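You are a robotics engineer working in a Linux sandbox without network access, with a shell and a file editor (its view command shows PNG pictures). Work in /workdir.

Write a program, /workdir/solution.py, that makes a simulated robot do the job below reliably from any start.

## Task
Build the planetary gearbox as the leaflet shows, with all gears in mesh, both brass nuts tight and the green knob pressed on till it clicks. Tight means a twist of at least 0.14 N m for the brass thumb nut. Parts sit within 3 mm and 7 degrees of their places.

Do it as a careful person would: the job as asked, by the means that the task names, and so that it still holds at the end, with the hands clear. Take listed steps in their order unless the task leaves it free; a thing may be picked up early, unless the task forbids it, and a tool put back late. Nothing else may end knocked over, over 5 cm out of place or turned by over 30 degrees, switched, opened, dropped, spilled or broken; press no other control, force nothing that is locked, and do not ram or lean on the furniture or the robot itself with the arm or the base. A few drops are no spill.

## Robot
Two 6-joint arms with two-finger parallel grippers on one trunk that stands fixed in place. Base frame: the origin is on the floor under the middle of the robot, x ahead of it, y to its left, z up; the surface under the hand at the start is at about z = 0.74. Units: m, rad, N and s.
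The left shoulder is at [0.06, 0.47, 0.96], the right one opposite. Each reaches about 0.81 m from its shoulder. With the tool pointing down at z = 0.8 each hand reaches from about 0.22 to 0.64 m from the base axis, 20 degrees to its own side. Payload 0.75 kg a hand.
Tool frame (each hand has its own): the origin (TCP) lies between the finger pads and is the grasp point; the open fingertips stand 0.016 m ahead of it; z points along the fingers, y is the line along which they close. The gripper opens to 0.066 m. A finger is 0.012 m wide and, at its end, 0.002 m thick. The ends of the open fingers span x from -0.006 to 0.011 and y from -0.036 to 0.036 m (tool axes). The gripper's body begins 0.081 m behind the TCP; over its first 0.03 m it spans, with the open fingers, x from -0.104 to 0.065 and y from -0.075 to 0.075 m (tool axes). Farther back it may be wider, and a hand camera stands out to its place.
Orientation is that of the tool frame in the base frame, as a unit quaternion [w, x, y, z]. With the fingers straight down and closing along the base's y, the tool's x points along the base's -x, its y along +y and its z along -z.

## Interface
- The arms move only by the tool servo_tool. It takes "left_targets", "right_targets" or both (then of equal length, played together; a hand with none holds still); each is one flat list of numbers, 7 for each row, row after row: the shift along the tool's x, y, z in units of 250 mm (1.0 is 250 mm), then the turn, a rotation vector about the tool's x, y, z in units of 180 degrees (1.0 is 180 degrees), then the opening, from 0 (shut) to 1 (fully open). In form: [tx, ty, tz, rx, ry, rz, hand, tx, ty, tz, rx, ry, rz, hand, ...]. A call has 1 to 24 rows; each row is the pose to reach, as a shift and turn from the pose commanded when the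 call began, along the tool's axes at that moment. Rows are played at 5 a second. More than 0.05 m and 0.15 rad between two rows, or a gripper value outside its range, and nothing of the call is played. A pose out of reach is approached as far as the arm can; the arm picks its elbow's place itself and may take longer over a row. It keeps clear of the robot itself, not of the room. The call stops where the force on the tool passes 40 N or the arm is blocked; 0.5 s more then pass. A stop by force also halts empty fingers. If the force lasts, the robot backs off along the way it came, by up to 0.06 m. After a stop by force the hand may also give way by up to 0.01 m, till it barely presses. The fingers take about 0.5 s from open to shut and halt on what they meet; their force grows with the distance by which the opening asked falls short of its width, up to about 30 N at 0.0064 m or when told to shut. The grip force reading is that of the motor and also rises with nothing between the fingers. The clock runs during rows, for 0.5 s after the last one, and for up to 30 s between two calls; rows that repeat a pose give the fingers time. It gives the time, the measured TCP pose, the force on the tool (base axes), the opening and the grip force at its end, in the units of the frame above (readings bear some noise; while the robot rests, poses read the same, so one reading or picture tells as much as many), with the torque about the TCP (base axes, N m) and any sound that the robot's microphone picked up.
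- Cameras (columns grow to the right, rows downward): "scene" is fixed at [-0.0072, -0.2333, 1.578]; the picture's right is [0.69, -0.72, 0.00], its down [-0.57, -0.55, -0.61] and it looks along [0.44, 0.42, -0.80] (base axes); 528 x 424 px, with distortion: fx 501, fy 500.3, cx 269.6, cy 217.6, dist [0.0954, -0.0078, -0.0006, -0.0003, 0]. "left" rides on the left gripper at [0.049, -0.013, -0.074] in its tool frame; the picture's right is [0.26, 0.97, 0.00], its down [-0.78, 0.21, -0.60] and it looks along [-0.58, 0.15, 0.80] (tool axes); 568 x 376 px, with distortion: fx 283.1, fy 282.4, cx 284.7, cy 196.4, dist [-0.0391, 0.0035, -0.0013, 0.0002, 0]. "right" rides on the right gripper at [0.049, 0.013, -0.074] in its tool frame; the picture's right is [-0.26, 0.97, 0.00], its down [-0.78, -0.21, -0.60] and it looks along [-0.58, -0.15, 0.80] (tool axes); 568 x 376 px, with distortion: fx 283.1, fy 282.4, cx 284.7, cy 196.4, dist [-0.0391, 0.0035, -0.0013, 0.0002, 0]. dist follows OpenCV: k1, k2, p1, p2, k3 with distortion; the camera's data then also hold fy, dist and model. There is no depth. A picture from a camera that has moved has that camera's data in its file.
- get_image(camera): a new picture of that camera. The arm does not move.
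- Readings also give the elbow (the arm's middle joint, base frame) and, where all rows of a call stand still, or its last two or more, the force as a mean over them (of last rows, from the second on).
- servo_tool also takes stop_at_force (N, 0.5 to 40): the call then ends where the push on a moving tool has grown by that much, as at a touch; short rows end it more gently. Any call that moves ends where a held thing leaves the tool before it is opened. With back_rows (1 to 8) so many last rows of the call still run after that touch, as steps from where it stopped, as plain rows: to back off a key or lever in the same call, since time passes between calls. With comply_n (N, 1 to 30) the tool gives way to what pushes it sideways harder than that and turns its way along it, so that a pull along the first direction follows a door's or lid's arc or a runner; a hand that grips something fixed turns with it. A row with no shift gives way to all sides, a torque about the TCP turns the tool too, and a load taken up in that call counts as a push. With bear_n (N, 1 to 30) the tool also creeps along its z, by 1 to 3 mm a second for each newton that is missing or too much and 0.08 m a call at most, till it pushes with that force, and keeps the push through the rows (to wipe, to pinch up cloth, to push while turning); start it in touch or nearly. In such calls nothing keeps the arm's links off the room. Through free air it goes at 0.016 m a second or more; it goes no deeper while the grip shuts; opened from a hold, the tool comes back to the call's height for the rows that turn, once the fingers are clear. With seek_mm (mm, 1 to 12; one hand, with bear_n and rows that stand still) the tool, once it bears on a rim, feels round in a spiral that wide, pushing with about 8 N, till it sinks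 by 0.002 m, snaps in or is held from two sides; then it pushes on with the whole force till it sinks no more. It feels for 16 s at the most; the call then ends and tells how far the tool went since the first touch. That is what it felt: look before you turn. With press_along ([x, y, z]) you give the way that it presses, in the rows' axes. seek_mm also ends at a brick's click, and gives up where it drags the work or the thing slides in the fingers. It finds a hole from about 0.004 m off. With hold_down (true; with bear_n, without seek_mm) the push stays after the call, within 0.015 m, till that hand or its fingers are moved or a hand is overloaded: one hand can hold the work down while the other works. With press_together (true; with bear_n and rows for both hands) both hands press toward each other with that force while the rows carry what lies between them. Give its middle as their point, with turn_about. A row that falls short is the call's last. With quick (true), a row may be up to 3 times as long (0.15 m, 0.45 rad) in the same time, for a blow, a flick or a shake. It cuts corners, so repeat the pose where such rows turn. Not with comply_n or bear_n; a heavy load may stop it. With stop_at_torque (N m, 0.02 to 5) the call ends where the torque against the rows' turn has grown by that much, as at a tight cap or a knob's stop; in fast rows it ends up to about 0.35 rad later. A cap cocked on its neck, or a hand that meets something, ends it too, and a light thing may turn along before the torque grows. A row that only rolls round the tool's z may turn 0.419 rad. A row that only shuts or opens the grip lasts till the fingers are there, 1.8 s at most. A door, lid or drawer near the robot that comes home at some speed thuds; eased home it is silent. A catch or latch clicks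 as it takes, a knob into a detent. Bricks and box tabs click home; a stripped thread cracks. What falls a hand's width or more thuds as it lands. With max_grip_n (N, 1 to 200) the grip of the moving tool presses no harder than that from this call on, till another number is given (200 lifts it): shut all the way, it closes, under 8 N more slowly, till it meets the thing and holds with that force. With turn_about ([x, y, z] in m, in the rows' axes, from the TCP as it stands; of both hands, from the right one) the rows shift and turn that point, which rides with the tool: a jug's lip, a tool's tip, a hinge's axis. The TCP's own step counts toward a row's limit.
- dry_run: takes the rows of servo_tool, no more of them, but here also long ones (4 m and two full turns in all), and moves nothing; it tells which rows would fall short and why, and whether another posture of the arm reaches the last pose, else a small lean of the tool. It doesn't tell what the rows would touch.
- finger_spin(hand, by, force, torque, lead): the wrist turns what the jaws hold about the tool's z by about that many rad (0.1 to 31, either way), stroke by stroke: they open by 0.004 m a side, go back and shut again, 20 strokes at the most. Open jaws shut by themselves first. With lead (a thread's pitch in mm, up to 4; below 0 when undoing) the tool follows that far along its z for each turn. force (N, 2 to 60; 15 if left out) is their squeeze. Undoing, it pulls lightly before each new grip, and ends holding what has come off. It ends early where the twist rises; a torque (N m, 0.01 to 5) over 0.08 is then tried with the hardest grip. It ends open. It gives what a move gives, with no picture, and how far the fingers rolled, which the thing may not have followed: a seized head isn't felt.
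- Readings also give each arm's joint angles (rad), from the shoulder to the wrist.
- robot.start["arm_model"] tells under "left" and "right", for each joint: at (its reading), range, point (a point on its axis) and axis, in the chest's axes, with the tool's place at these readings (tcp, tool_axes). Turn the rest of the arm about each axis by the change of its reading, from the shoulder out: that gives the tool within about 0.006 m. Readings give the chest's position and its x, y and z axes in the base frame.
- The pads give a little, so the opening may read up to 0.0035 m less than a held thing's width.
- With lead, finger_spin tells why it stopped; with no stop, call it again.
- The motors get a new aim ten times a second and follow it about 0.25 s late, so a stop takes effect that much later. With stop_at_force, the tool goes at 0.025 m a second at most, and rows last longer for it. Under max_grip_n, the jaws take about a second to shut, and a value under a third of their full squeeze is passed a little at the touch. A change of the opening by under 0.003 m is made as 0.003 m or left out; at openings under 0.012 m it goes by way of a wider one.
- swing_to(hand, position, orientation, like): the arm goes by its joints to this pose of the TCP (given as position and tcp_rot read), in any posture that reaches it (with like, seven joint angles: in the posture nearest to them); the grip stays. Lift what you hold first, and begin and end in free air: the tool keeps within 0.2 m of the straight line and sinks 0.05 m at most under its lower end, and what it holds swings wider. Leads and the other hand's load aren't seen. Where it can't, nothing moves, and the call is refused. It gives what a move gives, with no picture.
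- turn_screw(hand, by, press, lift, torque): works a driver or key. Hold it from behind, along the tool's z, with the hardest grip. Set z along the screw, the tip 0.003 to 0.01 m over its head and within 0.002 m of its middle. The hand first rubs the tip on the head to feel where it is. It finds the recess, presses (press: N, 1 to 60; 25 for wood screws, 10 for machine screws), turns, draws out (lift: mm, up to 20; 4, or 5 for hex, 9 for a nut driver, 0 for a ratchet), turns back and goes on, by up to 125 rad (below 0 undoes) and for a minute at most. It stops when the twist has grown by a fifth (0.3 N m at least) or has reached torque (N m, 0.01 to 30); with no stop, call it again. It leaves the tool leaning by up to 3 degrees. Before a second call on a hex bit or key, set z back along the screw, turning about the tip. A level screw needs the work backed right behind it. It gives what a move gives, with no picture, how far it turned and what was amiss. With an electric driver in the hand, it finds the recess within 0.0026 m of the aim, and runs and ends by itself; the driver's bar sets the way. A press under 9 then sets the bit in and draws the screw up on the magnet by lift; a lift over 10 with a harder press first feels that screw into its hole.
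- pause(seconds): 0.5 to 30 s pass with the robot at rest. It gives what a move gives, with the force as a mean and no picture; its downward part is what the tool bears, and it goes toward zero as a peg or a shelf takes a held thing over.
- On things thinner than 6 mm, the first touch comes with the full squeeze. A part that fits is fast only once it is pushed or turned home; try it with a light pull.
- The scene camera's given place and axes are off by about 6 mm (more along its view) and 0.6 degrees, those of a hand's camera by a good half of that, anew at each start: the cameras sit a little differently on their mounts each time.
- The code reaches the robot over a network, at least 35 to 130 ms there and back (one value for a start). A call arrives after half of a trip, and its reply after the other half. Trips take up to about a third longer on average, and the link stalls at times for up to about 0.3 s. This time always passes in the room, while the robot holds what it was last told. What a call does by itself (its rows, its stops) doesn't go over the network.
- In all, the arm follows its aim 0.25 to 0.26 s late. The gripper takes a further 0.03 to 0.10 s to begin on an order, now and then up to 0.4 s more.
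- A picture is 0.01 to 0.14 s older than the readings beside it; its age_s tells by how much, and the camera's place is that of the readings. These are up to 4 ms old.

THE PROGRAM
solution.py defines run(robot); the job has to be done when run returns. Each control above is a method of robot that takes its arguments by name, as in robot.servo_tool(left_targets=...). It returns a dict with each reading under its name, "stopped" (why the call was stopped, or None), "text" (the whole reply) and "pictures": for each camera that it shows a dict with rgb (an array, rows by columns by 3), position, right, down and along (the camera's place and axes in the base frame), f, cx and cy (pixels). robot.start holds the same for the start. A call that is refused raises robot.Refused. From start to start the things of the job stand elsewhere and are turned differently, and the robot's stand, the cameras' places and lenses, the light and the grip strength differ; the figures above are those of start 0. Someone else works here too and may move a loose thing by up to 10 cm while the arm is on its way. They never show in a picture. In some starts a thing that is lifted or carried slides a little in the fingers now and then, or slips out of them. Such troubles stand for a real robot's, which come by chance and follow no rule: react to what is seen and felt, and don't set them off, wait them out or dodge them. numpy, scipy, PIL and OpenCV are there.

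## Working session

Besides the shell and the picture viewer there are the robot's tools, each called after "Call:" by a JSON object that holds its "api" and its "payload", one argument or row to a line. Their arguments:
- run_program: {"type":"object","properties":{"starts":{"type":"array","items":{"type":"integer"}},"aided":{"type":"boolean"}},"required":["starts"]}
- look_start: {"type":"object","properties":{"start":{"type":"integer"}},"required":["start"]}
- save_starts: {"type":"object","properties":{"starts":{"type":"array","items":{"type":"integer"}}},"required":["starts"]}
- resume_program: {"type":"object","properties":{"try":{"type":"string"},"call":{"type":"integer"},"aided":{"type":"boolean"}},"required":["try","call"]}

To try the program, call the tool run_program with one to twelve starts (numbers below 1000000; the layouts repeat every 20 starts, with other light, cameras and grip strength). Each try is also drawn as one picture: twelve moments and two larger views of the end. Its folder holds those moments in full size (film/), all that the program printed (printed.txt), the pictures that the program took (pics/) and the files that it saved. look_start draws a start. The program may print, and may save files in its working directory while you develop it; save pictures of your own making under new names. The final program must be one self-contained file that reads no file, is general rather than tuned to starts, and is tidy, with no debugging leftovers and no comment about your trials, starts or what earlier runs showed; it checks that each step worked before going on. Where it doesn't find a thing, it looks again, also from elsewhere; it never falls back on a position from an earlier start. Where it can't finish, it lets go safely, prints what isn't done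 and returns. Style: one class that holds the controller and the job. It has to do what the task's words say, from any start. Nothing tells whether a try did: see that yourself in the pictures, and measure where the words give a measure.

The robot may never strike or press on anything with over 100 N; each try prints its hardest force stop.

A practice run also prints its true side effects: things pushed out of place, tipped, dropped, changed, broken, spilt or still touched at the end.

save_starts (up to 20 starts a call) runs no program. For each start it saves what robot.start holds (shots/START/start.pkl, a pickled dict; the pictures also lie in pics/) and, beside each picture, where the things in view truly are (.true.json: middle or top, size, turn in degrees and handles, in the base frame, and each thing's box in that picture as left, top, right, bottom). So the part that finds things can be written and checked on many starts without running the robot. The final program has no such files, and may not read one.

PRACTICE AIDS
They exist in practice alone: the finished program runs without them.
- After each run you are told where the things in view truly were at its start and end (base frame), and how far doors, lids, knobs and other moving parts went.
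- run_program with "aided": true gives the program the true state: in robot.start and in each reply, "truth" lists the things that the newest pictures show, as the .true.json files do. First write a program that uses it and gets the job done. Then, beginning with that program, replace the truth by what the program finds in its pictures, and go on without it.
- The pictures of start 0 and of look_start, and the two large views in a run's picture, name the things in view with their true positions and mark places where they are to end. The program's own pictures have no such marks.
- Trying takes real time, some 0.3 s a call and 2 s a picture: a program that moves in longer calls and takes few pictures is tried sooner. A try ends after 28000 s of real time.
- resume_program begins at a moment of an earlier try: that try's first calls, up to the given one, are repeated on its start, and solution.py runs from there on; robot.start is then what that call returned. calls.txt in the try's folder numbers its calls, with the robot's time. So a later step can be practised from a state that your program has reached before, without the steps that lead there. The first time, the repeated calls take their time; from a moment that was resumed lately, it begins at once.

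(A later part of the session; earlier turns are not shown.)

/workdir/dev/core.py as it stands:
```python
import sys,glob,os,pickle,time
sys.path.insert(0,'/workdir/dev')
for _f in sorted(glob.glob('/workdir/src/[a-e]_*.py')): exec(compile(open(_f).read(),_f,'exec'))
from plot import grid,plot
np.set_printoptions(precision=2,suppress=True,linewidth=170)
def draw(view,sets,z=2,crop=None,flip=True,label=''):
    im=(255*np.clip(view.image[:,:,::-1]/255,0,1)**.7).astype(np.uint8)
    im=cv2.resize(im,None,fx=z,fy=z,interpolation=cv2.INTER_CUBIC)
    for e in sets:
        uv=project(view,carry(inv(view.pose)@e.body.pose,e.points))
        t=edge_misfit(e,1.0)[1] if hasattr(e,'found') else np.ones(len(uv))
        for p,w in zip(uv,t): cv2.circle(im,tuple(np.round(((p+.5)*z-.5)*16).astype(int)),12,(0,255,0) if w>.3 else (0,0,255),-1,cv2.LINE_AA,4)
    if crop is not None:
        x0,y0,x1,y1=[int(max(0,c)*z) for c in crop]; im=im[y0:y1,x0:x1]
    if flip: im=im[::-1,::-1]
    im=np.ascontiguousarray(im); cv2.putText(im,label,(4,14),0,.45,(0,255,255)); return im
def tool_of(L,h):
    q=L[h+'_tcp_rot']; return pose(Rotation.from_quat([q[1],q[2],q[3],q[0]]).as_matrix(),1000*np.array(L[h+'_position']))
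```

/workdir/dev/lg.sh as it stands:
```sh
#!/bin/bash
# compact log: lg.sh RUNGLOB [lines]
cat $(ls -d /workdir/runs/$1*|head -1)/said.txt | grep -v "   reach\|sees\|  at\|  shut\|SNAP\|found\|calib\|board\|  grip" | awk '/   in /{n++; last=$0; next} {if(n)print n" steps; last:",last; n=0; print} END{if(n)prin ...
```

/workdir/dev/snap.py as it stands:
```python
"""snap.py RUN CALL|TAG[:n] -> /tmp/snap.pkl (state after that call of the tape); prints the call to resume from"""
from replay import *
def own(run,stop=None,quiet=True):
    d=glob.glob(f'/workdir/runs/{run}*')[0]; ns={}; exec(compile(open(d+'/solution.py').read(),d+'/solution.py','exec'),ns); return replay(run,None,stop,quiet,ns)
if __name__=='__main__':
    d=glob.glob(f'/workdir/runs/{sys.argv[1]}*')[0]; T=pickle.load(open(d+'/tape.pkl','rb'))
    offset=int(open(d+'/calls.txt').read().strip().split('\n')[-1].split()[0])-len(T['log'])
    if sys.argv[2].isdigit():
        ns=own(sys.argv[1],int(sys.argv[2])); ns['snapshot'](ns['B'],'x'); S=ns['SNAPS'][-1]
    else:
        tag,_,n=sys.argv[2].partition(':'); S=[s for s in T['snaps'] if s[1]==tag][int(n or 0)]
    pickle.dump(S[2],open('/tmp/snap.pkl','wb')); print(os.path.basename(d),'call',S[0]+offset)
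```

```bash
cd /workdir; for r in 110 115; do echo "=== $r"; bash dev/lg.sh 036_start$r 400 | grep -v "teeth\|  left\| place" | awk '/stroke/{n++; if(n%6!=1) next} {print}' | cut -c1-130; done
```

```text
=== 110
[57] inspect bearing [0.56 0.59] err [0.2 0.3 0. ] true [-32. 310. 4.] tilt 4/0
[57] == bearing left 14.99 0.37 True [-0.02 -0.39 5.05]
9 steps; last: [90] in [-0.56 0.48] 2.78 0.00 tilt 4.52 F 3.29 3
[94] left 0.78 2.37 3.49 err [ 0.6 -0.7 2.4] true [ 0. 0. 10.] tilt 3/0
[98] inspect carrier [0.56 0.58] err [12.1 2.8 3.7] true [-147. 247. -3.] tilt 14/15
[98] == carrier left 6.31 0.32 True [-9.43 16.33 9.65]
11 steps; last: [135] in [0.3 0.06] 1.61 0.00 tilt 2.65 F 4.17 4
[139] left 0.57 0.79 2.19 err [ 2.1 13.1 1.3] true [ 3. -8. 15.] tilt 2/0
[143] inspect axle [0.52 0.55 0.09] err [-0.3 -0. -0.2] true [-126. -134. 12.] tilt 2/0
[143] == axle right 20.00 0.28 True [-0.84 0.14 14.65]
10 steps; last: [179] in [-0.35 -1.35] 0.20 -0.01 tilt 2.06 F 0.29 0
[183] left 0.38 -1.21 1.99 err [ 0.2 1. -1.3] true [-30. 3. 28.] tilt 2/0
[188] inspect axle [0.54 0.53 0.02] err [ 0.6 -0.1 0.2] true [-172. -17. -7.] tilt 92/90
[188] == axle left 4.98 7.91 False [-2.49 0. 7.22]
[215] inspect axle [0.25 0.33 0.1 ] err [-0.1 0.7 2.8] true [-95. 23. 5.] tilt 89/90
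[227] inspect axle [0.25 0.38 0.24] err [-0.4 0.1 2.5] true [-95. 23. 5.] tilt 89/90
[227] == axle left -45.02 5.07 False [-0. 0. 7.]
[254] inspect axle [0.48 0.53] err [-0.7 0.4 -1. ] true [-109. -19. 12.] tilt 2/0
[254] == axle left 15.00 0.26 True [-0.48 -0.43 14.59]
7 steps; last: [286] in [-0.57 0.17] 0.12 -0.00 tilt 1.15 F -1.03 0
[290] left 0.69 0.13 2.36 err [0.2 0.7 0.3] true [18. 23. 28.] tilt 3/0
[294] inspect axle [0.51 0.5 ] err [-0.6 -0. 1.4] true [-142. -75. 0.] tilt 2/0
[294] == axle right 20.00 0.28 True [ 0.43 -0.74 14.65]
7 steps; last: [326] in [-1.19 0.52] 0.05 -0.00 tilt 2.00 F -0.23 0
[330] left 0.77 -0.39 2.23 err [ 0.3 -0.4 -0.2] true [ 11. -28. 28.] tilt 2/0
[334] inspect planet [0.53 0.56] err [-0.2 0.1 0.6] true [ -35. -175. 7.] tilt 1/0
[334] == planet right 20.00 0.28 True [-0.43 0.74 5.65]
10 steps; last: [368] in [-0.05 0.02] 0.36 3.12 tilt 2.13 F -0.63 0
[377] left 0.54 -0.18 2.43 err [-0.3 0.1 -0.1] true [ 10. -28. 31.] tilt 2/0
[381] inspect planet [0.53 0.54] err [-0. 0. 0.1] true [ -35. -230. 7.] tilt 1/0
[381] == planet right 20.00 0.28 True [-0.74 0.43 5.65]
10 steps; last: [414] in [0.56 0.13] 0.18 -0.50 tilt 0.32 F -0.43 0
[431] left 0.12 -0.48 1.20 err [-0.5 -0. -0.3] true [-29. 6. 31.] tilt 1/0
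[435] inspect planet [0.57 0.6 ] err [-0.2 -0.1 0.3] true [ -35. -120. 7.] tilt 1/0
[435] == planet right 30.00 0.67 True [-0.62 1.08 5.83]
14 steps; last: [476] in [-1.09 -0.34] 0.89 -0.57 tilt 0.83 F 2.84 3
[489] left 0.29 -0.85 1.83 err [-0.6 -0.2 -1.1] true [21. 23. 31.] tilt 1/0
[499] inspect ring [0.5 0.52] err [0.1 0.1 0.6] true [ 54. 261. 7.] tilt 0/0
[499] == ring left 10.00 0.27 True [-20.19 44.32 4.54]
16 steps; last: [548] in [-0.24 -0.49] 0.16 -0.06 tilt 0.48 F -0.21 0
[552] left 0.27 0.12 0.10 err [ 0.5 -0.1 0.1] true [ 0. 0. 31.] tilt 0/0
[558] inspect sun [0.4 0.43] err [-0.1 -0.1 0.8] true [ -10. -356. 11.] tilt 1/0
[558] == sun right 20.00 0.31 True [-0.66 0.55 27.65]
15 steps; last: [603] in [-0.33 -0.76] 0.81 -0.02 tilt 1.54 F 5.09 3
[607] left 0.82 0.46 0.77 err [-0. -0.1 0.5] true [ 1. 1. 40.] tilt 1/0
[612] inspect cover [0.66 0.68 0.11] err [-0. 0.1 0.4] true [ 62. -195. 6.] tilt 0/0
[612] == cover right -20.00 1.34 True [0.85 0.85 7.71]
14 steps; last: [654] in [-0.65 -0.46] -0.27 0.20 tilt 0.30 F 2.95 1
[658] left 0.68 0.02 0.26 err [-0. -0.3 0.6] true [ 1. 1. 44.] tilt 0/0
[664] inspect nut [0.59 0.58] err [0.4 0.4 0.2] true [-154. 120. -6.] tilt 178/180
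[664] == nut left 40.00 6.68 False [0. 0. 8.5]
[694] inspect nut [0.44 0.46] err [ 0.4 -0. 0.5] true [-68. 137. 10.] tilt 89/90
[694] == nut left -48.87 1.67 True [1.14 1.13 6.58]
8 steps; last: [726] in [ 0.09 -0.38] 6.02 -0.00 tilt 1.57 F 3.03 3
[730] left 0.47 5.91 3.11 err [-0.4 0.4 0.5] true [ 1. 62. 59.] tilt 3/0
[730] == screw left 144 -25.00 1.01
[742] stroke 144 19.40 0.20 3 [-1.1 0.3 0.7] 7.30 5.69 true [ 0. 62. 59.] yaw 127.0 tilt 0
[784] stroke 144 19.10 -0.13 2 [ 0.1 -0.9 0.4] 4.90 3.26 true [-1. 63. 57.] yaw -18.0 tilt 0
[835] stroke 144 19.30 0.14 1 [-0.4 -0.6 0.1] 2.50 0.86 true [-1. 63. 54.] yaw -163.0 tilt 0
[876] stroke 54 19.30 0.14 -8 [-0.1 0.2 0.2] 0.98 -0.23 true [ 0. 63. 53.] yaw -115.0 tilt 0
[920] stroke 54 19.30 0.04 -9 [ 0.6 -0.7 0.9] 0.08 -0.21 true [ 0. 63. 53.] yaw -117.0 tilt 0
[928] inspect nut [0.51 0.53] err [-0.1 0. 0.3] true [ -95. -150. 6.] tilt 2/0
[928] == nut right 15.00 0.26 True [-0.24 0.6 6.09]
9 steps; last: [962] in [-0.46 -0.03] 6.54 -0.00 tilt 1.16 F 2.62 3
[966] left 0.24 6.42 2.60 err [-0.2 -0.7 0.9] true [ 0. -61. 59.] tilt 3/0
[966] == screw right 120 -30.00 1.00
[1027] stroke 120 19.60 0.08 2 [ 0.2 -0.6 -1. ] 5.63 4.09 true [ -1. -62. 57.] yaw 50.0 tilt 0
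[1080] stroke 120 19.40 0.16 2 [ 0.3 0.5 -0.9] 3.63 1.97 true [ 0. -62. 55.] yaw 47.0 tilt 0
[1140] stroke 78 19.40 0.12 5 [-0.3 -0.7 -0.9] 1.63 0.03 true [ -1. -62. 54.] yaw 89.0 tilt 0
[1193] stroke 54 19.60 0.12 -8 [ 0.7 0.9 -0. ] 0.67 -0.44 true [ -1. -62. 53.] yaw 29.0 tilt 0
[1230] inspect knob [0.56 0.59] err [ 0.3 -0.5 -0.2] true [-148. -201. -5.] tilt 4/0
[1230] == knob right 20.00 0.29 True [-0.85 0.05 5.15]
9 steps; last: [1265] in [-0.37 0.74] 0.44 0.01 tilt 0.74 F -0.05 0
[1266] press 4.92 False
[1267] press 9.69 False
[1268] press 10.15 False
[1269] HEARD snap
[1269] press 12.75 True
[1273] left 0.88 -1.81 3.98 err [-0. -0.7 -1.6] true [ 0. 1. 60.] tilt 6/0
=== 115
[57] inspect bearing [0.59 0.6 ] err [ 0.1 0. -0.4] true [-28. 182. 4.] tilt 1/0
[57] == bearing left 10.00 0.29 True [0.16 0.21 5.02]
8 steps; last: [90] in [-0.44 0.66] 1.73 0.01 tilt 7.75 F 4.09 3
[94] left 0.71 1.52 4.37 err [ 0.5 -0.6 1.5] true [ 0. 0. 10.] tilt 4/0
[98] inspect carrier [0.62 0.64] err [ 5. 12.7 0.7] true [-76. 305. 8.] tilt 0/0
[98] == carrier left 15.00 0.26 True [-9.32 16.15 9.59]
8 steps; last: [128] in [-0.09 0.01] 0.48 -0.00 tilt 0.69 F 3.08 1
[132] left 0.26 -0.03 1.12 err [8. 9.5 0.5] true [-1. -7. 15.] tilt 1/0
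[136] inspect axle [0.48 0.52 0.05] err [-0.1 -0.3 0.6] true [22. 96. 12.] tilt 2/0
[136] == axle left 15.00 0.26 True [-0.38 -0.52 14.59]
9 steps; last: [168] in [-0.88 0.87] -0.55 -0.00 tilt 2.25 F 3.27 1
[172] left 0.83 -0.82 3.10 err [-0.2 -1.2 -0.9] true [-23. 20. 28.] tilt 3/0
[176] inspect axle [0.39 0.39 0.12] err [ 1. -0.5 0.6] true [-146. 133. -7.] tilt 91/90
[176] == axle left -44.99 5.76 False [ 0. 0. 17.]
[206] inspect axle [0.55 0.61 0.21] err [-0. 0.1 -1.2] true [-107. -104. 12.] tilt 1/0
[206] == axle left 15.00 0.26 True [-0.34 -0.55 14.59]
9 steps; last: [243] in [-0.54 -0.01] -0.46 0.00 tilt 1.01 F -0.76 0
[247] left 1.01 -0.94 1.44 err [ 0.2 -0. -0.9] true [ -5. -30. 28.] tilt 2/0
[251] inspect axle [0.01 0.07] err [ 26.3 -60.2 6.9] true [-172. -62. -7.] tilt 0/91
[264] inspect axle [0.5 0.48] err [0.2 0.2 1.7] true [-172. -62. -7.] tilt 89/91
[264] == axle right -39.97 4.95 False [ 0. 0. 17.]
[291] inspect axle [0.59 0.57] err [-0.6 -1. 0. ] true [-108. -103. 12.] tilt 7/0
[291] == axle left 15.02 0.26 True [-0.3 -0.57 14.59]
5 steps; last: [316] in [0.25 0.01] 0.07 -0.00 tilt 0.51 F 0.16 0
[320] left 0.77 -0.87 2.17 err [ 0.8 0.4 -0.8] true [27. 12. 28.] tilt 2/0
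[324] inspect planet [0.49 0.53] err [-0.2 -0.2 0.2] true [ -35. -120. 7.] tilt 1/0
[324] == planet left 20.00 0.30 True [ 0.43 -0.74 5.65]
10 steps; last: [360] in [-0.55 0.68] -0.38 0.40 tilt 1.74 F 0.86 0
[365] left 0.52 0.36 1.53 err [ 0.3 -0.2 0.3] true [-24. 17. 31.] tilt 2/0
[370] inspect planet [0.58 0.61] err [-0.4 -0.1 0.4] true [ -35. -175. 7.] tilt 1/0
[370] == planet left 30.00 0.90 True [ 1.08 -0.63 5.83]
11 steps; last: [418] in [ 0.31 -0.72] 0.57 -2.48 tilt 2.18 F 1.27 0
[425] left 0.25 0.60 1.77 err [-0.2 -0.4 0.5] true [27. 12. 31.] tilt 1/0
[431] inspect planet [0.44 0.46] err [ 0.4 -0.5 0.3] true [-146. -306. 1.] tilt 25/24
[431] == planet right 0.89 3.07 False [-0.91 0.53 5.73]
[458] inspect planet [0.45 0.48] err [ 0.2 -0.3 0.3] true [-103. -96. 7.] tilt 1/0
[458] == planet left 15.00 0.26 True [-0.32 -0.56 5.59]
9 steps; last: [490] in [-0.55 0.26] 0.25 -0.83 tilt 0.72 F 0.70 0
[497] left 0.57 0.23 1.25 err [-0.3 0.6 0.4] true [ -3. -31. 31.] tilt 1/0
[505] inspect ring [0.52 0.54] err [0.2 0.1 0.4] true [ 62. 195. 7.] tilt 0/0
[505] == ring left 15.00 0.26 True [-43.86 -21.17 4.59]
17 steps; last: [554] in [-0.01 -0.03] 0.13 0.12 tilt 0.16 F 1.43 0
[558] left 0.41 0.47 0.35 err [-0.6 0.6 0.4] true [ 1. -1. 31.] tilt 0/0
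[564] inspect sun [0.48 0.48] err [ 0.2 -0.2 -0.1] true [ 81. -303. 23.] tilt 0/0
[564] == sun right 20.00 2.98 False [ 0.55 0.66 27.65]
[592] inspect sun [0.46 0.48] err [-0.7 0.3 0.7] true [-96. -84. 23.] tilt 1/0
[592] == sun left 15.00 0.26 True [-0.22 -0.61 27.59]
11 steps; last: [629] in [0.15 0.11] -0.26 -0.08 tilt 0.47 F 0.08 0
[633] left 0.58 -0.03 0.56 err [ 0.2 0.1 -0.1] true [ 0. -1. 40.] tilt 1/0
[641] inspect cover [0.69 0.71 0.11] err [0.2 0. 0.4] true [ 62. -195. 6.] tilt 0/0
[641] == cover right -25.00 6.30 False [1.05 1.05 7.83]
[673] inspect cover [0.71 0.74 0.17] err [-0.3 0.4 0.5] true [ -30. -158. 6.] tilt 0/0
[673] == cover left -25.00 2.54 True [ 1.05 -1.05 7.83]
16 steps; last: [721] in [-0.7 0.26] -0.04 -0.19 tilt 0.19 F 2.54 2
[725] left 0.80 -0.46 0.27 err [ 0.3 0.1 -0. ] true [ 0. -1. 44.] tilt 0/0
[730] inspect nut [0.48 0.49] err [ 0.3 -0.9 0.9] true [-143. -180. -6.] tilt 7/0
[730] == nut left 25.01 0.50 True [ 1.05 -0.13 6.23]
7 steps; last: [767] in [-0.53 0.84] 6.24 0.01 tilt 3.79 F 4.17 3
[771] left 0.64 6.32 6.31 err [ 0.6 -0.6 0.8] true [ 0. 62. 59.] tilt 6/0
[771] == screw left 270 -0.00 1.01
[783] stroke 270 19.40 0.11 5 [-0.2 -0.3 -1.1] 7.30 5.90 true [ 0. 62. 59.] yaw 86.0 tilt 0
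[850] stroke 270 19.40 0.07 6 [-0. -0.1 -0.9] 2.80 1.87 true [ 0. 62. 54.] yaw -90.0 tilt 0
[871] STOP left stopped in row 4 (left hand): the torque grew by the amount asked; the commanded pose is n [-0.56 0.84 1.06 0.04 1
[896] STOP left stopped in row 6 (left hand): the torque grew by the amount asked; the commanded pose is n [-0.56 0.85 1.04 0.03 1
[911] stroke 36 19.10 0.22 5 [ 0.2 0.3 -0.9] -0.10 -0.01 true [ 1. 62. 53.] yaw -29.0 tilt 0
[923] inspect nut [0.63 0.64] err [-0.2 -0.3 1. ] true [ -98. -130. 6.] tilt 1/0
[923] == nut left 15.00 0.27 True [-0.03 -0.65 6.09]
8 steps; last: [955] in [-0.55 0.43] 4.38 0.00 tilt 3.19 F 7.18 3
[959] left 0.70 5.80 2.82 err [ 0.2 -0.4 0.2] true [ 0. -62. 59.] tilt 3/0
[959] == screw left 96 -35.00 1.06
[999] stroke 96 19.40 -0.07 3 [ 0.9 -0.1 0.8] 6.23 5.12 true [ 0. -62. 58.] yaw 178.0 tilt 0
[1042] stroke 96 19.10 0.21 2 [1. 0.6 0.8] 4.63 3.54 true [ -1. -63. 57.] yaw -34.0 tilt 0
[1091] stroke 96 19.60 0.03 3 [0.8 0.5 0.5] 3.03 1.91 true [ 0. -62. 55.] yaw 116.0 tilt 0
[1135] stroke 54 19.10 -0.14 4 [0.9 0.5 0.4] 1.43 0.36 true [ 0. -63. 53.] yaw -55.0 tilt 0
[1174] stroke 54 19.40 -0.05 3 [ 0.7 -0.2 0.8] 0.53 0.15 true [ 0. -62. 53.] yaw -88.0 tilt 0
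[1203] inspect knob [0.6 0.63] err [-0.3 0.4 0.7] true [ -79. -229. 7.] tilt 2/0
[1203] == knob left 35.00 1.21 True [ 0.57 -1.31 5.45]
9 steps; last: [1245] in [-1.61 0.3 ] 0.41 -0.00 tilt 0.84 F 3.51 2
[1246] press 5.75 False
[1247] press 9.40 False
[1248] press 12.42 False
[1249] press 15.11 False
[1250] HEARD snap
[1250] press 16.66 True
[1254] left 0.83 -3.56 1.15 err [-0.2 0.4 -3.7] true [ 0. -1. 60.] tilt 1/0
```

```bash
cd /workdir; cat dev/see.py | head -30; python dev/pic.py 036_start110 213,215,225,227 2 2>&1 | tail -3; cat dev/pic.py; awk -F'[][]' '$2>=200 && $2<=256' runs/036_start110/said.txt | tr -s ' ' | cut -c1-150 | grep -v reach
```

```text
"""see.py RUN KIND CALL,CALL,... [half size] [zoom]: crops round a part, without and with the model's edges"""
from snap import *
from core import draw
run,kind,calls=sys.argv[1],sys.argv[2],[int(c) for c in sys.argv[3].split(',')]; R=int(sys.argv[4]) if len(sys.argv)>4 else 40; Z=float(sys.argv[5]) if len(sys.argv)>5 else 2.5
d=glob.glob(f'/workdir/runs/{run}*')[0]; ns={}; exec(compile(open(d+'/solution.py').read(),d+'/solution.py','exec'),ns)
G=ns['GearboxBuilder']; old=G.match; A=[];Bm=[]
def match(b,view):
    v=old(b,view); n=len(ns['TAPE'].log)
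    if n in calls:
        tip=b.hand(v.arm)[:3,3]; p=min([p for p in b.known() if p.kind==kind],key=lambda p:np.linalg.norm(p.pose[:3,3]-tip))
        u,w=ns['pixels_of'](v,ns['carry'](p.pose,p.shape.middle)); c=(u-R,w-R,u+R,w+R)
        S=[ns['find_edges'](e,3) for e in [ns['expected_edges'](v,o,b.scene()) for o in b.known() if b.in_sight(v,o)] if len(e.uv)>2]
        print(n,v.scores.get(id(p)),[(round(ns['agreement'](e),2),len(e.uv)) for e in S if e.body is p])
        A.append(draw(v,[],Z,c,label=str(n))); Bm.append(draw(v,S,Z,c))
    return v
G.match=match; replay(run,None,max(calls)+1,True,ns); grid(A+Bm,len(A),'/workdir/v/a.png')
"""pic.py RUN CALL,CALL [cols] [x0,y0,x1,y1]: the pictures taken at or after these calls of the tape"""
import sys,glob,os,cv2,numpy as np,pickle
sys.path.insert(0,'/workdir/dev')
from plot import grid
d=glob.glob(f'/workdir/runs/{sys.argv[1]}*')[0]; F=sorted(glob.glob(d+'/pics/*.png'),key=lambda f:int(os.path.basename(f).split('_')[0]))
C=[int(l.split()[0]) for l in open(d+'/calls.txt') if 'get_image' in l]; F=F[len(F)-len(C):]
off=0
if os.path.exists(d+'/tape.pkl'):
    T=pickle.load(open(d+'/tape.pkl','rb'))
    if T.get('snap'): off=int(open(d+'/calls.txt').read().strip().split('\n')[-1].split()[0])-len(T['log'])
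I=[]
for c in sys.argv[2].split(','):
    k=next(k for k,n in enumerate(C) if n>=int(c)+off); im=cv2.imread(F[k])
    if len(sys.argv)>4: x0,y0,x1,y1=map(int,sys.argv[4].split(',')); im=cv2.resize(im[y0:y1,x0:x1],None,fx=2,fy=2,interpolation=cv2.INTER_CUBIC)
    cv2.putText(im,str(C[k]-off),(4,14),0,.5,(0,255,255)); I.append(im)
grid(I,int(sys.argv[3]) if len(sys.argv)>3 else 2,'/workdir/v/a.png')
[200] sees axle 0.52 56 err [-0.4 -0.9 0.2] true [-171. -17. 20.] tilt 91/90
[200] grip 8.80 [-0.25 -0.04 -0.1 2.19 0.48 2.56]
[200] place 7.75 False [-102. 13.61 6. ] 5.43
[203] sees axle 0.53 54 err [-0.1 0.1 -0.2] true [-97. 25. 23.] tilt 91/90
[215] inspect axle [0.25 0.33 0.1 ] err [-0.1 0.7 2.8] true [-95. 23. 5.] tilt 89/90
[227] inspect axle [0.25 0.38 0.24] err [-0.4 0.1 2.5] true [-95. 23. 5.] tilt 89/90
[227] == axle left -45.02 5.07 False [-0. 0. 7.]
[230] sees axle 0 0 err [-0.4 0.1 0. ] true [-95. 23. 5.] tilt 90/90
[232] sees axle 0 0 err [-0.4 0.1 0. ] true [-95. 23. 5.] tilt 90/90
[237] sees axle 0 0 err [-0.4 0.1 0. ] true [-95. 23. 5.] tilt 90/90
[237] at [ 0.31 -0.23 0.82 -0.4 -0.2 0.15]
[238] shut 8.80 10 [ 0.51 -0.12 1.13 -0.42 -0.2 0.15]
[240] sees axle 0.61 25 err [-0.2 -0.6 -0.4] true [-95. 23. 30.] tilt 90/90
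[240] grip 8.80 [ 0.85 -0.21 0.24 -0.6 0.04 -0.69]
[240] place 3.13 False [-108. -18. 1.] 45.04
[243] sees axle 0.67 27 err [ 0.4 -0.2 -2.3] true [-110. -17. 32.] tilt 1/1
[254] inspect axle [0.48 0.53] err [-0.7 0.4 -1. ] true [-109. -19. 12.] tilt 2/0
[254] == axle left 15.00 0.26 True [-0.48 -0.43 14.59]
```

```bash
cd /workdir; python dev/see.py 036_start110 axle 213,215,225,227 30 4 2>&1 | tail -4
```

```text
215 None [(0.04, 59)]
225 (0.15528267776347174, 27) [(0.11, 29)]
227 (0.4890052792907002, 33) [(0.33, 46)]
end of tape
```

View /workdir/v/a.png

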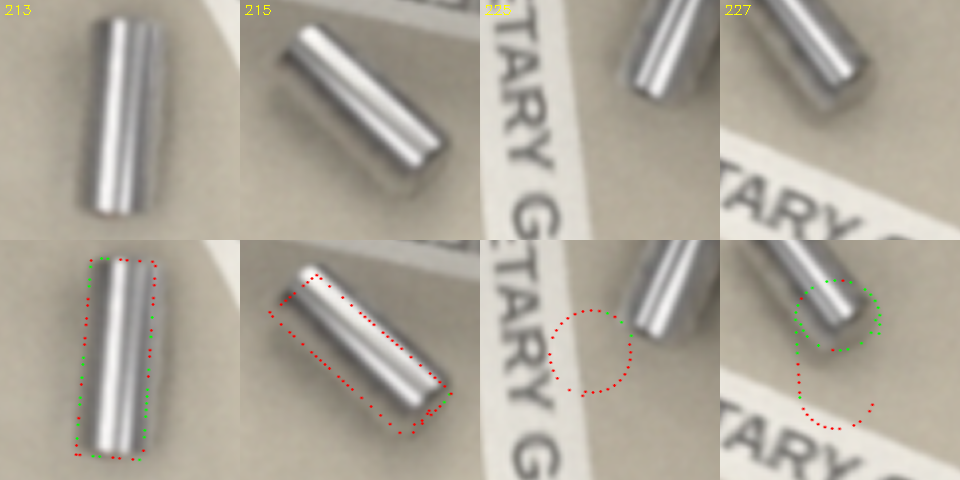

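```bash
cd /workdir; awk -F'[][]' '$2>=566 && $2<=608' runs/036_start112/said.txt | tr -s ' ' | cut -c1-150 | grep -v reach; for f in runs/03[56]*/said.txt; do grep -B3 "SNAP in axle" $f | grep "sees axle" | tail -3 | sed 's/.*err//' | tr -s ' ' | awk -F'[][]' '{printf "[%s] ", $2}'; done; echo
```

```text
[566] inspect axle [0.54 0.62] err [ 0.1 -0. 1.1] true [-56. 178. 12.] tilt 2/0
[566] == axle left 15.00 0.26 True [-0.15 -0.63 14.59]
[570] sees axle 0.67 31 err [-0.8 0.5 0. ] true [-56. 178. 12.] tilt 0/0
[572] sees axle 0.66 31 err [-0.3 0.3 0. ] true [-56. 178. 12.] tilt 0/0
[578] sees axle 0.69 34 err [-0.1 -0.1 0. ] true [-56. 178. 12.] tilt 0/0
[578] at [ 0.34 0.23 -0.59 0.29 0.48 -0.55]
[579] shut 8.50 10 [ 0.27 0.33 -0.26 0.32 0.48 -0.54]
[581] sees axle 0.74 16 err [ 1.2 -0.6 0.3] true [-57. 177. 35.] tilt 0/1
[581] grip 8.50 [ 0.17 0.5 -0.24 0.57 0.46 -2.65]
[581] place 0.16 True [-27.86 12.28 17.52] 15.43
[581] SNAP held axle
[585] sees axle 0.43 19 err [-0.1 0.6 0.9] true [-30. 10. 49.] tilt 1/0
[587] sees axle 0.43 16 err [0.8 0.6 0.1] true [-29. 12. 42.] tilt 0/1
[587] in [ 0.42 -0.06] 14.17 0.00 tilt 0.12 F -0.65 0
[589] sees axle 0.53 18 err [ 0.6 0.9 -0.1] true [-28. 11. 43.] tilt 1/1
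[589] in [-0.46 0.6 ] 14.96 -0.00 tilt 0.75 F 0.74 0
[591] sees axle 0.53 21 err [0.6 0.8 0.4] true [-28. 12. 39.] tilt 1/1
[591] in [-0.5 -0.44] 11.52 -0.01 tilt 1.78 F -1.21 0
[593] sees axle 0.55 21 err [0.8 0.8 0.6] true [-29. 11. 37.] tilt 1/1
[593] in [0.38 0.64] 9.66 -0.01 tilt 1.84 F -1.28 0
[595] sees axle 0.45 17 err [0.2 0.1 0.5] true [-28. 13. 33.] tilt 2/1
[595] in [-0.42 -1.15] 5.61 -0.01 tilt 2.09 F 0.08 0
[597] sees axle 0.36 24 err [ 0.7 0.8 -0. ] true [-28. 11. 34.] tilt 2/1
[597] in [-0.97 -0.22] 6.14 -0.01 tilt 2.00 F 0.30 0
[599] sees axle 0.34 22 err [0.8 0.6 0.1] true [-29. 11. 30.] tilt 1/1
[599] in [-0.43 -0.67] 2.28 -0.01 tilt 1.82 F 0.03 0
[601] sees axle 0.36 20 err [0.4 0.6 0.2] true [-28. 10. 30.] tilt 1/1
[601] in [-0.96 -0.18] 2.40 -0.01 tilt 1.63 F 1.29 0
[603] sees axle 0.25 21 err [0.8 0.2 0.1] true [-28. 10. 28.] tilt 2/1
[603] regain 0.25 0.42 0.20 0.15 [ 0.61 1.52 -8. -0.42 3.6 0.18]
[603] in [-1.25 -0.09] 0.22 -0.01 tilt 2.20 F 0.90 0
[603] SNAP in axle
[607] sees axle 0.43 22 err [0.4 0.8 4.4] true [-28. 9. 28.] tilt 1/0
[607] left 0.93 4.59 1.39 err [0.4 0.8 4.4] true [-28. 9. 28.] tilt 1/0
[607] SNAP axle
[-0.1 -0.7 -0.4] [ 0.4 -0.5 -0.1] [ 0. 0.7 -0.1] [ 0.6 -0.1 -0.6] [ 0.6 -0.3 -0.9] [ 0.6 0.6 -0.4] [ 0.5 -0.3 0.2] [ 0.3 0.5 -0.5] [ 0. -0.5 -0.4] [ 0.4 -1.5 0.4] [ 0.8 -1.1 -0.6] [ 0.8 0.4 -0.2] [-0.5 -0.5 -0. ] [ 0.3 -0.1 -0.8] [ 1.1 -0.2 -0.4] [ 0.4 -0.2 0.3] [ 0.6 0.4 -0.7] [ 0.4 -0.8 -1. ] [ 0.1 -0.9 -0.3] [ 1. -0.3 0.4] [ 0.4 -0.4 -0.3] [1.4 0.6 0.4] [-0.2 -0.4 -0.6] [-0.5 0.2 -0.3] [-1. -0.5 -0.2] [-0.2 0.9 -0.4] [ 0.7 0.7 -0.4] [0.3 0.7 0. ] [-0. 1.1 0.1] [ 0.5 -0.2 0.3] [ 0.5 -0.4 0.2] [ 0.5 -0.2 -0.2] [-0.2 0.5 -0.1] [-0.3 0. -0.3] [0.8 0.2 0.1] [-0.3 -1.6 -0.4] [-0.3 -1.3 0.5] [ 0.1 -0.9 -0.8] [1.5 0.2 0.4] [ 0.7 -0.6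 -0. ] [ 0.9 -0.5 -0.3] [-0.4 -0. -0.8] [ 1.3 -2.1 -1.2] [ 0.6 -0.7 -0.7] [-0.2 -0.2 -0.5] [-0.2 0. 0.1] 
```

```bash
cd /workdir; ls; wc -c src/*.py
```

```text
dev
pics
runs
shots
solution.py
src
start0
summ.py
summ.txt
v
  2031 src/a_math.py
  5614 src/b_shape.py
  3846 src/c_kit.py
 13591 src/d_see.py
  4620 src/e_hand.py
  3746 src/e_kin.py
  1548 src/e_land.py
 10607 src/e_search.py
  4626 src/e_take.py
  9224 src/f_core.py
  8459 src/g_move.py
  7524 src/h_look.py
  6933 src/i_find.py
  6278 src/i_plan.py
 11735 src/j_hold.py
  6378 src/j_nuts.py
 10559 src/k_job.py
117319 total
```

```bash
cd /workdir; cat src/j_hold.py
```

```text
    # ------------------------------------------------------------ taking and placing

    def sees(self, arm, part, least=0.3):
        score, count = self.look(arm).scores.get(id(part), (0, 0))
        #~ say("  sees", part.kind, score, count, err(self, part))
        return score > least

    def track(self, arm):
        """Follows the held part by sight; where it has slid too far for that, fits it anew."""
        part, view = arm.held, self.look(arm)
        score, count = view.scores.get(id(part), (0, 0))
        #~ say("  sees", part.kind, score, count, err(self, part))
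        if score < max(0.65 * part.score, 0.4 * (part.kind != "axle")):
            pinch, others = self.hand(arm) @ shift(z=-3), [body for body in self.scene() if body is not part]
            swivel = 0.1 if part.kind == "axle" else 1
            guesses = [lifted(pinch, -drop) @ turn(y=angle * DEG * swivel) @ inv(pinch) @ part.pose
                       for drop in (0, -3, 4) for angle in (0, -9, 9, -20, 20, -35, 35)]
            sigma = np.repeat([2, 0.08 * swivel], 3)
            fits = [trial(part.kind, {**self.shapes, "streak": part.shape}, where, [view], others, sigma, (8, 4, 2.5))
                    for where in guesses]
            best, where = max(fits, key=lambda found: found[0])
            #~ say("  regain", score, part.score, best, fits[0][0], gap(part.pose, where) * [1, 1, 1, 57, 57, 57])
            if best > max(1.25 * score, 0.65 * part.score):
                self.put(part, where, sigma / 2)
                part.grip, part.shape, score = inv(self.hand(arm)) @ where, self.shapes[part.kind], best
        part.score += 0.2 * (score - part.score)

    def jostle(self, amount=1.0):
        """Allows for the play of the housing in its brackets and of the parts that turn in it."""
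        self.loosen(self.housing, amount * np.array([0.25, 0.25, 0, 0, 0, 0.003]))
        for part in self.parts:
            if part.parent and part.kind in ("carrier", "planet", "sun"):
                self.loosen(part, amount * np.array([0.05, 0.05, 0, 0, 0, 0.02 if part.kind == "carrier" else 0.05]))

    def may_slide(self, arm, amount=1.0):
        """Allows for a held part to slide up or down in the fingers and to swivel between them."""
        hand = self.hand(arm)
        if arm.held.kind == "axle":  # it mirrors its surroundings, so sight alone cannot tell how it leans
            amount *= 0.1
        self.loosen(arm.held, (0, 0, 0.25 * amount, 0, 0, 0), shift(*hand[:3, 3]))
        self.loosen(arm.held, amount * np.array([0.05, 0.04, 0.03, 0.003, 0.015, 0.003]), hand @ shift(z=-2))

    def shut(self, arm, **options):
        return self.set_opening(arm, 0, 2, **options)

    def reach_down(self, arm, target, low=1.2):
        """Brings the open hand down to the pose that target() gives, or till it touches."""
        for _ in range(4):
            self.hover(arm, backed(target(), 7), 4)
            for _ in range(10):
                way, goal = backing(target()), target()
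                height = self.hand(arm)[2, 3] - goal[2, 3]
                sink = np.clip(0.8 * height - 0.2, 0, 3.0)
                off = goal[:3, 3] + way * (height - sink) / way[2] - self.hand(arm)[:3, 3]
                #~ say("   reach", off[:2], height, self.pressure(arm))
                if self.pressure(arm) > 3 or height < 0.8 and np.hypot(*off[:2]) < 1.3:
                    break
                self.nudge(arm, np.r_[0.7 * off[:2], -sink])
            if height > -low:
                break
        return height

    def grasp(self, part, leg):
        """Shuts the fingers on a part with the planned grip."""
        arm, faint, self.intent = leg.arm, self.faint(part), part.pose @ leg.hand
        self.travel(arm, backed(self.intent, 32), min(WIDE, leg.width + PICK_PLAY + 1))
        self.loosen(part, (0.5, 0.5, 0.02, 0, 0, 0.02), shift(*part.pose[:3, 3]))
        there = self.sees(arm, part, 0.22) or faint
        if there:
            self.glide(arm, backed(part.pose @ leg.hand, 16))
        if not there or not (self.sees(arm, part, 0.22) or faint):
            raise RuntimeError(f"the {part.kind} is not where it was")
        self.reach_down(arm, lambda: part.pose @ leg.hand)
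        self.sees(arm, part)
        #~ say("  at", gap(part.pose @ leg.hand, self.hand(arm)) * [1, 1, 1, 57, 57, 57])
        if np.linalg.norm(gap(part.pose @ leg.hand, self.hand(arm))[:3]) > 5.5:
            raise RuntimeError(f"the fingers do not get round the {part.kind}")
        self.shut(arm)
        #~ say("  shut", arm.opening, leg.width, gap(part.pose @ leg.hand, self.hand(arm)) * [1, 1, 1, 57, 57, 57])
        if not leg.width - 3.8 < arm.opening < leg.width + 1.5:
            if arm.opening < 2:
                self.misgrips.append((part.kind, carry(part.pose, part.shape.middle)))
            self.set_opening(arm, min(WIDE, leg.width + PICK_PLAY))
            raise RuntimeError(f"the fingers did not close on the {part.kind} as planned")
        self.attach(arm, part, leg.width)
        self.loosen(part, faint * np.array([0.7, 0.7, 2.5, 0, 0, 0]))
        self.loosen(part, (0.15, 1.5, 0.1, 0.03, 0.003, 0.05), self.hand(arm) @ shift(z=-2))
        self.learn(adjoint(inv(part.grip))[[1, 3]] @ self.own_slopes(part),
                   gap(np.eye(4), inv(leg.hand @ part.grip))[[1, 3]], (0.25, 0.015))

    def pick(self, part, leg):
        self.grasp(part, leg)
        self.glide(leg.arm, backed(self.hand(leg.arm), 25), 5)
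        self.may_slide(leg.arm, 2)
        part.score *= 0.6
        self.track(leg.arm)
        #~ say("  grip", leg.arm.opening, gap(leg.hand, inv(part.grip)) * [1, 1, 1, 57, 57, 57])

    def release(self, arm):
        """Opens the fingers a little and draws them up and away."""
        self.drive(arm, [arm.q], free=False)
        self.set_opening(arm, min(WIDE, arm.held.width + PLACE_PLAY + 1.5), 2)
        part = self.detach(arm)
        self.glide(arm, backed(self.hand(arm), 30), 5)
        self.loosen(part, (1, 1, 2, 0.05, 0.05, 0.05))

    def bring(self, arm, place, height):
        """Carries the held part to a height above a place."""
        self.intent = place @ inv(arm.held.grip)
        self.travel(arm, lifted(self.intent, height))
        self.may_slide(arm, 3)
        self.track(arm)

    def set_down(self, arm, place):
        part = arm.held
        self.bring(arm, place, 20)
        self.reach_down(arm, lambda: place @ inv(part.grip))
        self.release(arm)

    def put_aside(self, arm):
        """Sets the held part down on a clear spot of the board: as it rests best, or else as it hangs."""
        part = arm.held
        resting, hanging = resting_turns(part.kind), about(2, np.arange(0, 360, 30) * DEG) @ pose(part.pose[:3, :3])
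        for turns, height in ((resting, 1), (resting, 5), (hanging, 1), (hanging, 12)):
            leg = self.plan(part, lifted(self.free_places(part, turns), height), regrip=False)
            if leg:
                self.reframe(part, inv(leg.likeness))
                return self.set_down(arm, leg.place)
        raise RuntimeError(f"there is no room to put the {part.kind} down")

    def fetch(self, part):
        """Gets a part into a hand, in a grip that suits its seat; returns that seat."""
        drop = FITS[part.kind].drop
        for _ in range(5):
            direct = not self.faint(part)  # a lying axle is stood up first, where it shows better
            if not part.arm:
                leg = self.plan(part, lifted(self.seats(part), drop), direct=direct)
                if not leg:
                    raise RuntimeError(f"no hand can take the {part.kind}")
                #~ say("==", part.kind, leg.arm.name, lean(part.pose @ leg.hand), leg.cost, leg.final, leg.hand[:3, 3])
                self.pick(part, leg)
            leg = self.plan(part, lifted(self.seats(part), drop), direct=direct)
            if not leg:
                raise RuntimeError(f"the {part.kind} cannot be taken to its place in this grip")
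            #~ say("  place", leg.cost, leg.final, leg.place[:3, 3], lean(leg.place @ leg.likeness @ inv(part.grip)))
            self.reframe(part, inv(leg.likeness))
            if leg.final:
                return lifted(leg.place, -drop)
            self.set_down(part.arm, leg.place)
            self.find(part)
        raise RuntimeError(f"found no good grip on the {part.kind}")

    def lower(self, arm, aside):
        """Lowers the held part by sight to this offset from its seat; tells if it got well in.

        A broad part is slid about on the rim. A slim one is not, as it would swivel in the fingers.
        """
        part, stuck = arm.held, 0
        fits, radius = FITS[part.kind], min(part.shape.hi[0], 13)
        for _ in range(40):
            pressure = self.pressure(arm)
            self.jostle(1 if gap(self.home(part), part.pose)[2] < fits.entry + 2 else 0.1)
            self.may_slide(arm, 1 if pressure > 1 else 0.3)
            self.track(arm)
            goal = self.home(part)
            off = goal[:3, 3] - part.pose[:3, 3]
            off, height, spin = off[:2], -off[2], heading(goal @ inv(part.pose))
            rim = height + radius * max(0.0, tilt(inv(goal) @ part.pose) - 3 * DEG)
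            stuck = stuck + 1 if pressure > 1.8 else 0
            #~ say("   in", off, height, spin * 57, "tilt", tilt(inv(goal) @ part.pose) * 57, "F", pressure, stuck)
            if height < 0.6 or stuck >= 3 and rim < min(fits.entry - 1.3, fits.drop + 0.5):
                return True
            if part.kind == "nut" and stuck >= 3 and np.hypot(*off) < 0.6 and rim < fits.entry + 0.3:
                return True
            slim = part.kind in ("axle", "sun") and height > fits.entry - 2.4
            if stuck > (2 if slim else 11):
                break
            if rim < fits.entry - 2.4:
                move = 0.6 * beyond(off, 1.2 - 0.2 * min(stuck, 5))
            elif stuck > 4:
                move = 0.9 * (off + 0.45 * np.sqrt(stuck - 4) * np.array([np.cos(1.9 * stuck), np.sin(1.9 * stuck)]))
            else:
                move = 0.9 * beyond(off + aside, 0.7) if stuck else 0.65 * (off + aside)
            wait = fits.entry + 0.8 < height < fits.entry + 3.5 and np.hypot(*(off + aside)) > 1.0
            sink = 0 if wait or pressure > 3.5 + 0.3 * stuck * (rim < fits.entry - 2.4) else 1.2 if stuck else 2.5
            if self.nudge(arm, np.r_[move, -sink], 0.6 * spin, part.grip[:3, 3]):
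                return False
        if part.kind == "nut":  # it may have caught its thread, and must not be pulled then
            return np.hypot(*off) < 2.5 and rim < fits.entry + 3
        return rim < fits.entry - 4 or rim < fits.entry - 0.7 and np.hypot(*off) < 0.5

    def insert(self, arm, seat):
        """Takes the held part to its seat; after each miss it lifts it and tries a little aside."""
        part, entry = arm.held, FITS[arm.held.kind].entry
        self.bring(arm, seat, entry + 16)
        for attempt in range(7 if part.kind == "axle" else 4):
            aside = np.sqrt(attempt) * np.array([np.cos(2.4 * attempt), np.sin(2.4 * attempt)])
            above = shift(*aside, entry + 7) @ self.home(part) @ inv(part.grip)
            if strain(self.joints(arm, above)) > 2.5:
                break
            self.hover(arm, above)
            if self.lower(arm, aside):
                return
        raise RuntimeError(f"the {part.kind} does not go in")

    def take_in_place(self, part):
        """Grips a part where it sits, without lifting it; returns the arm."""
        leg = self.plan(part, part.pose[None], regrip=False)
        if not leg:
            raise RuntimeError(f"no hand can take the {part.kind}")
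        self.grasp(part, leg)
        return leg.arm
```

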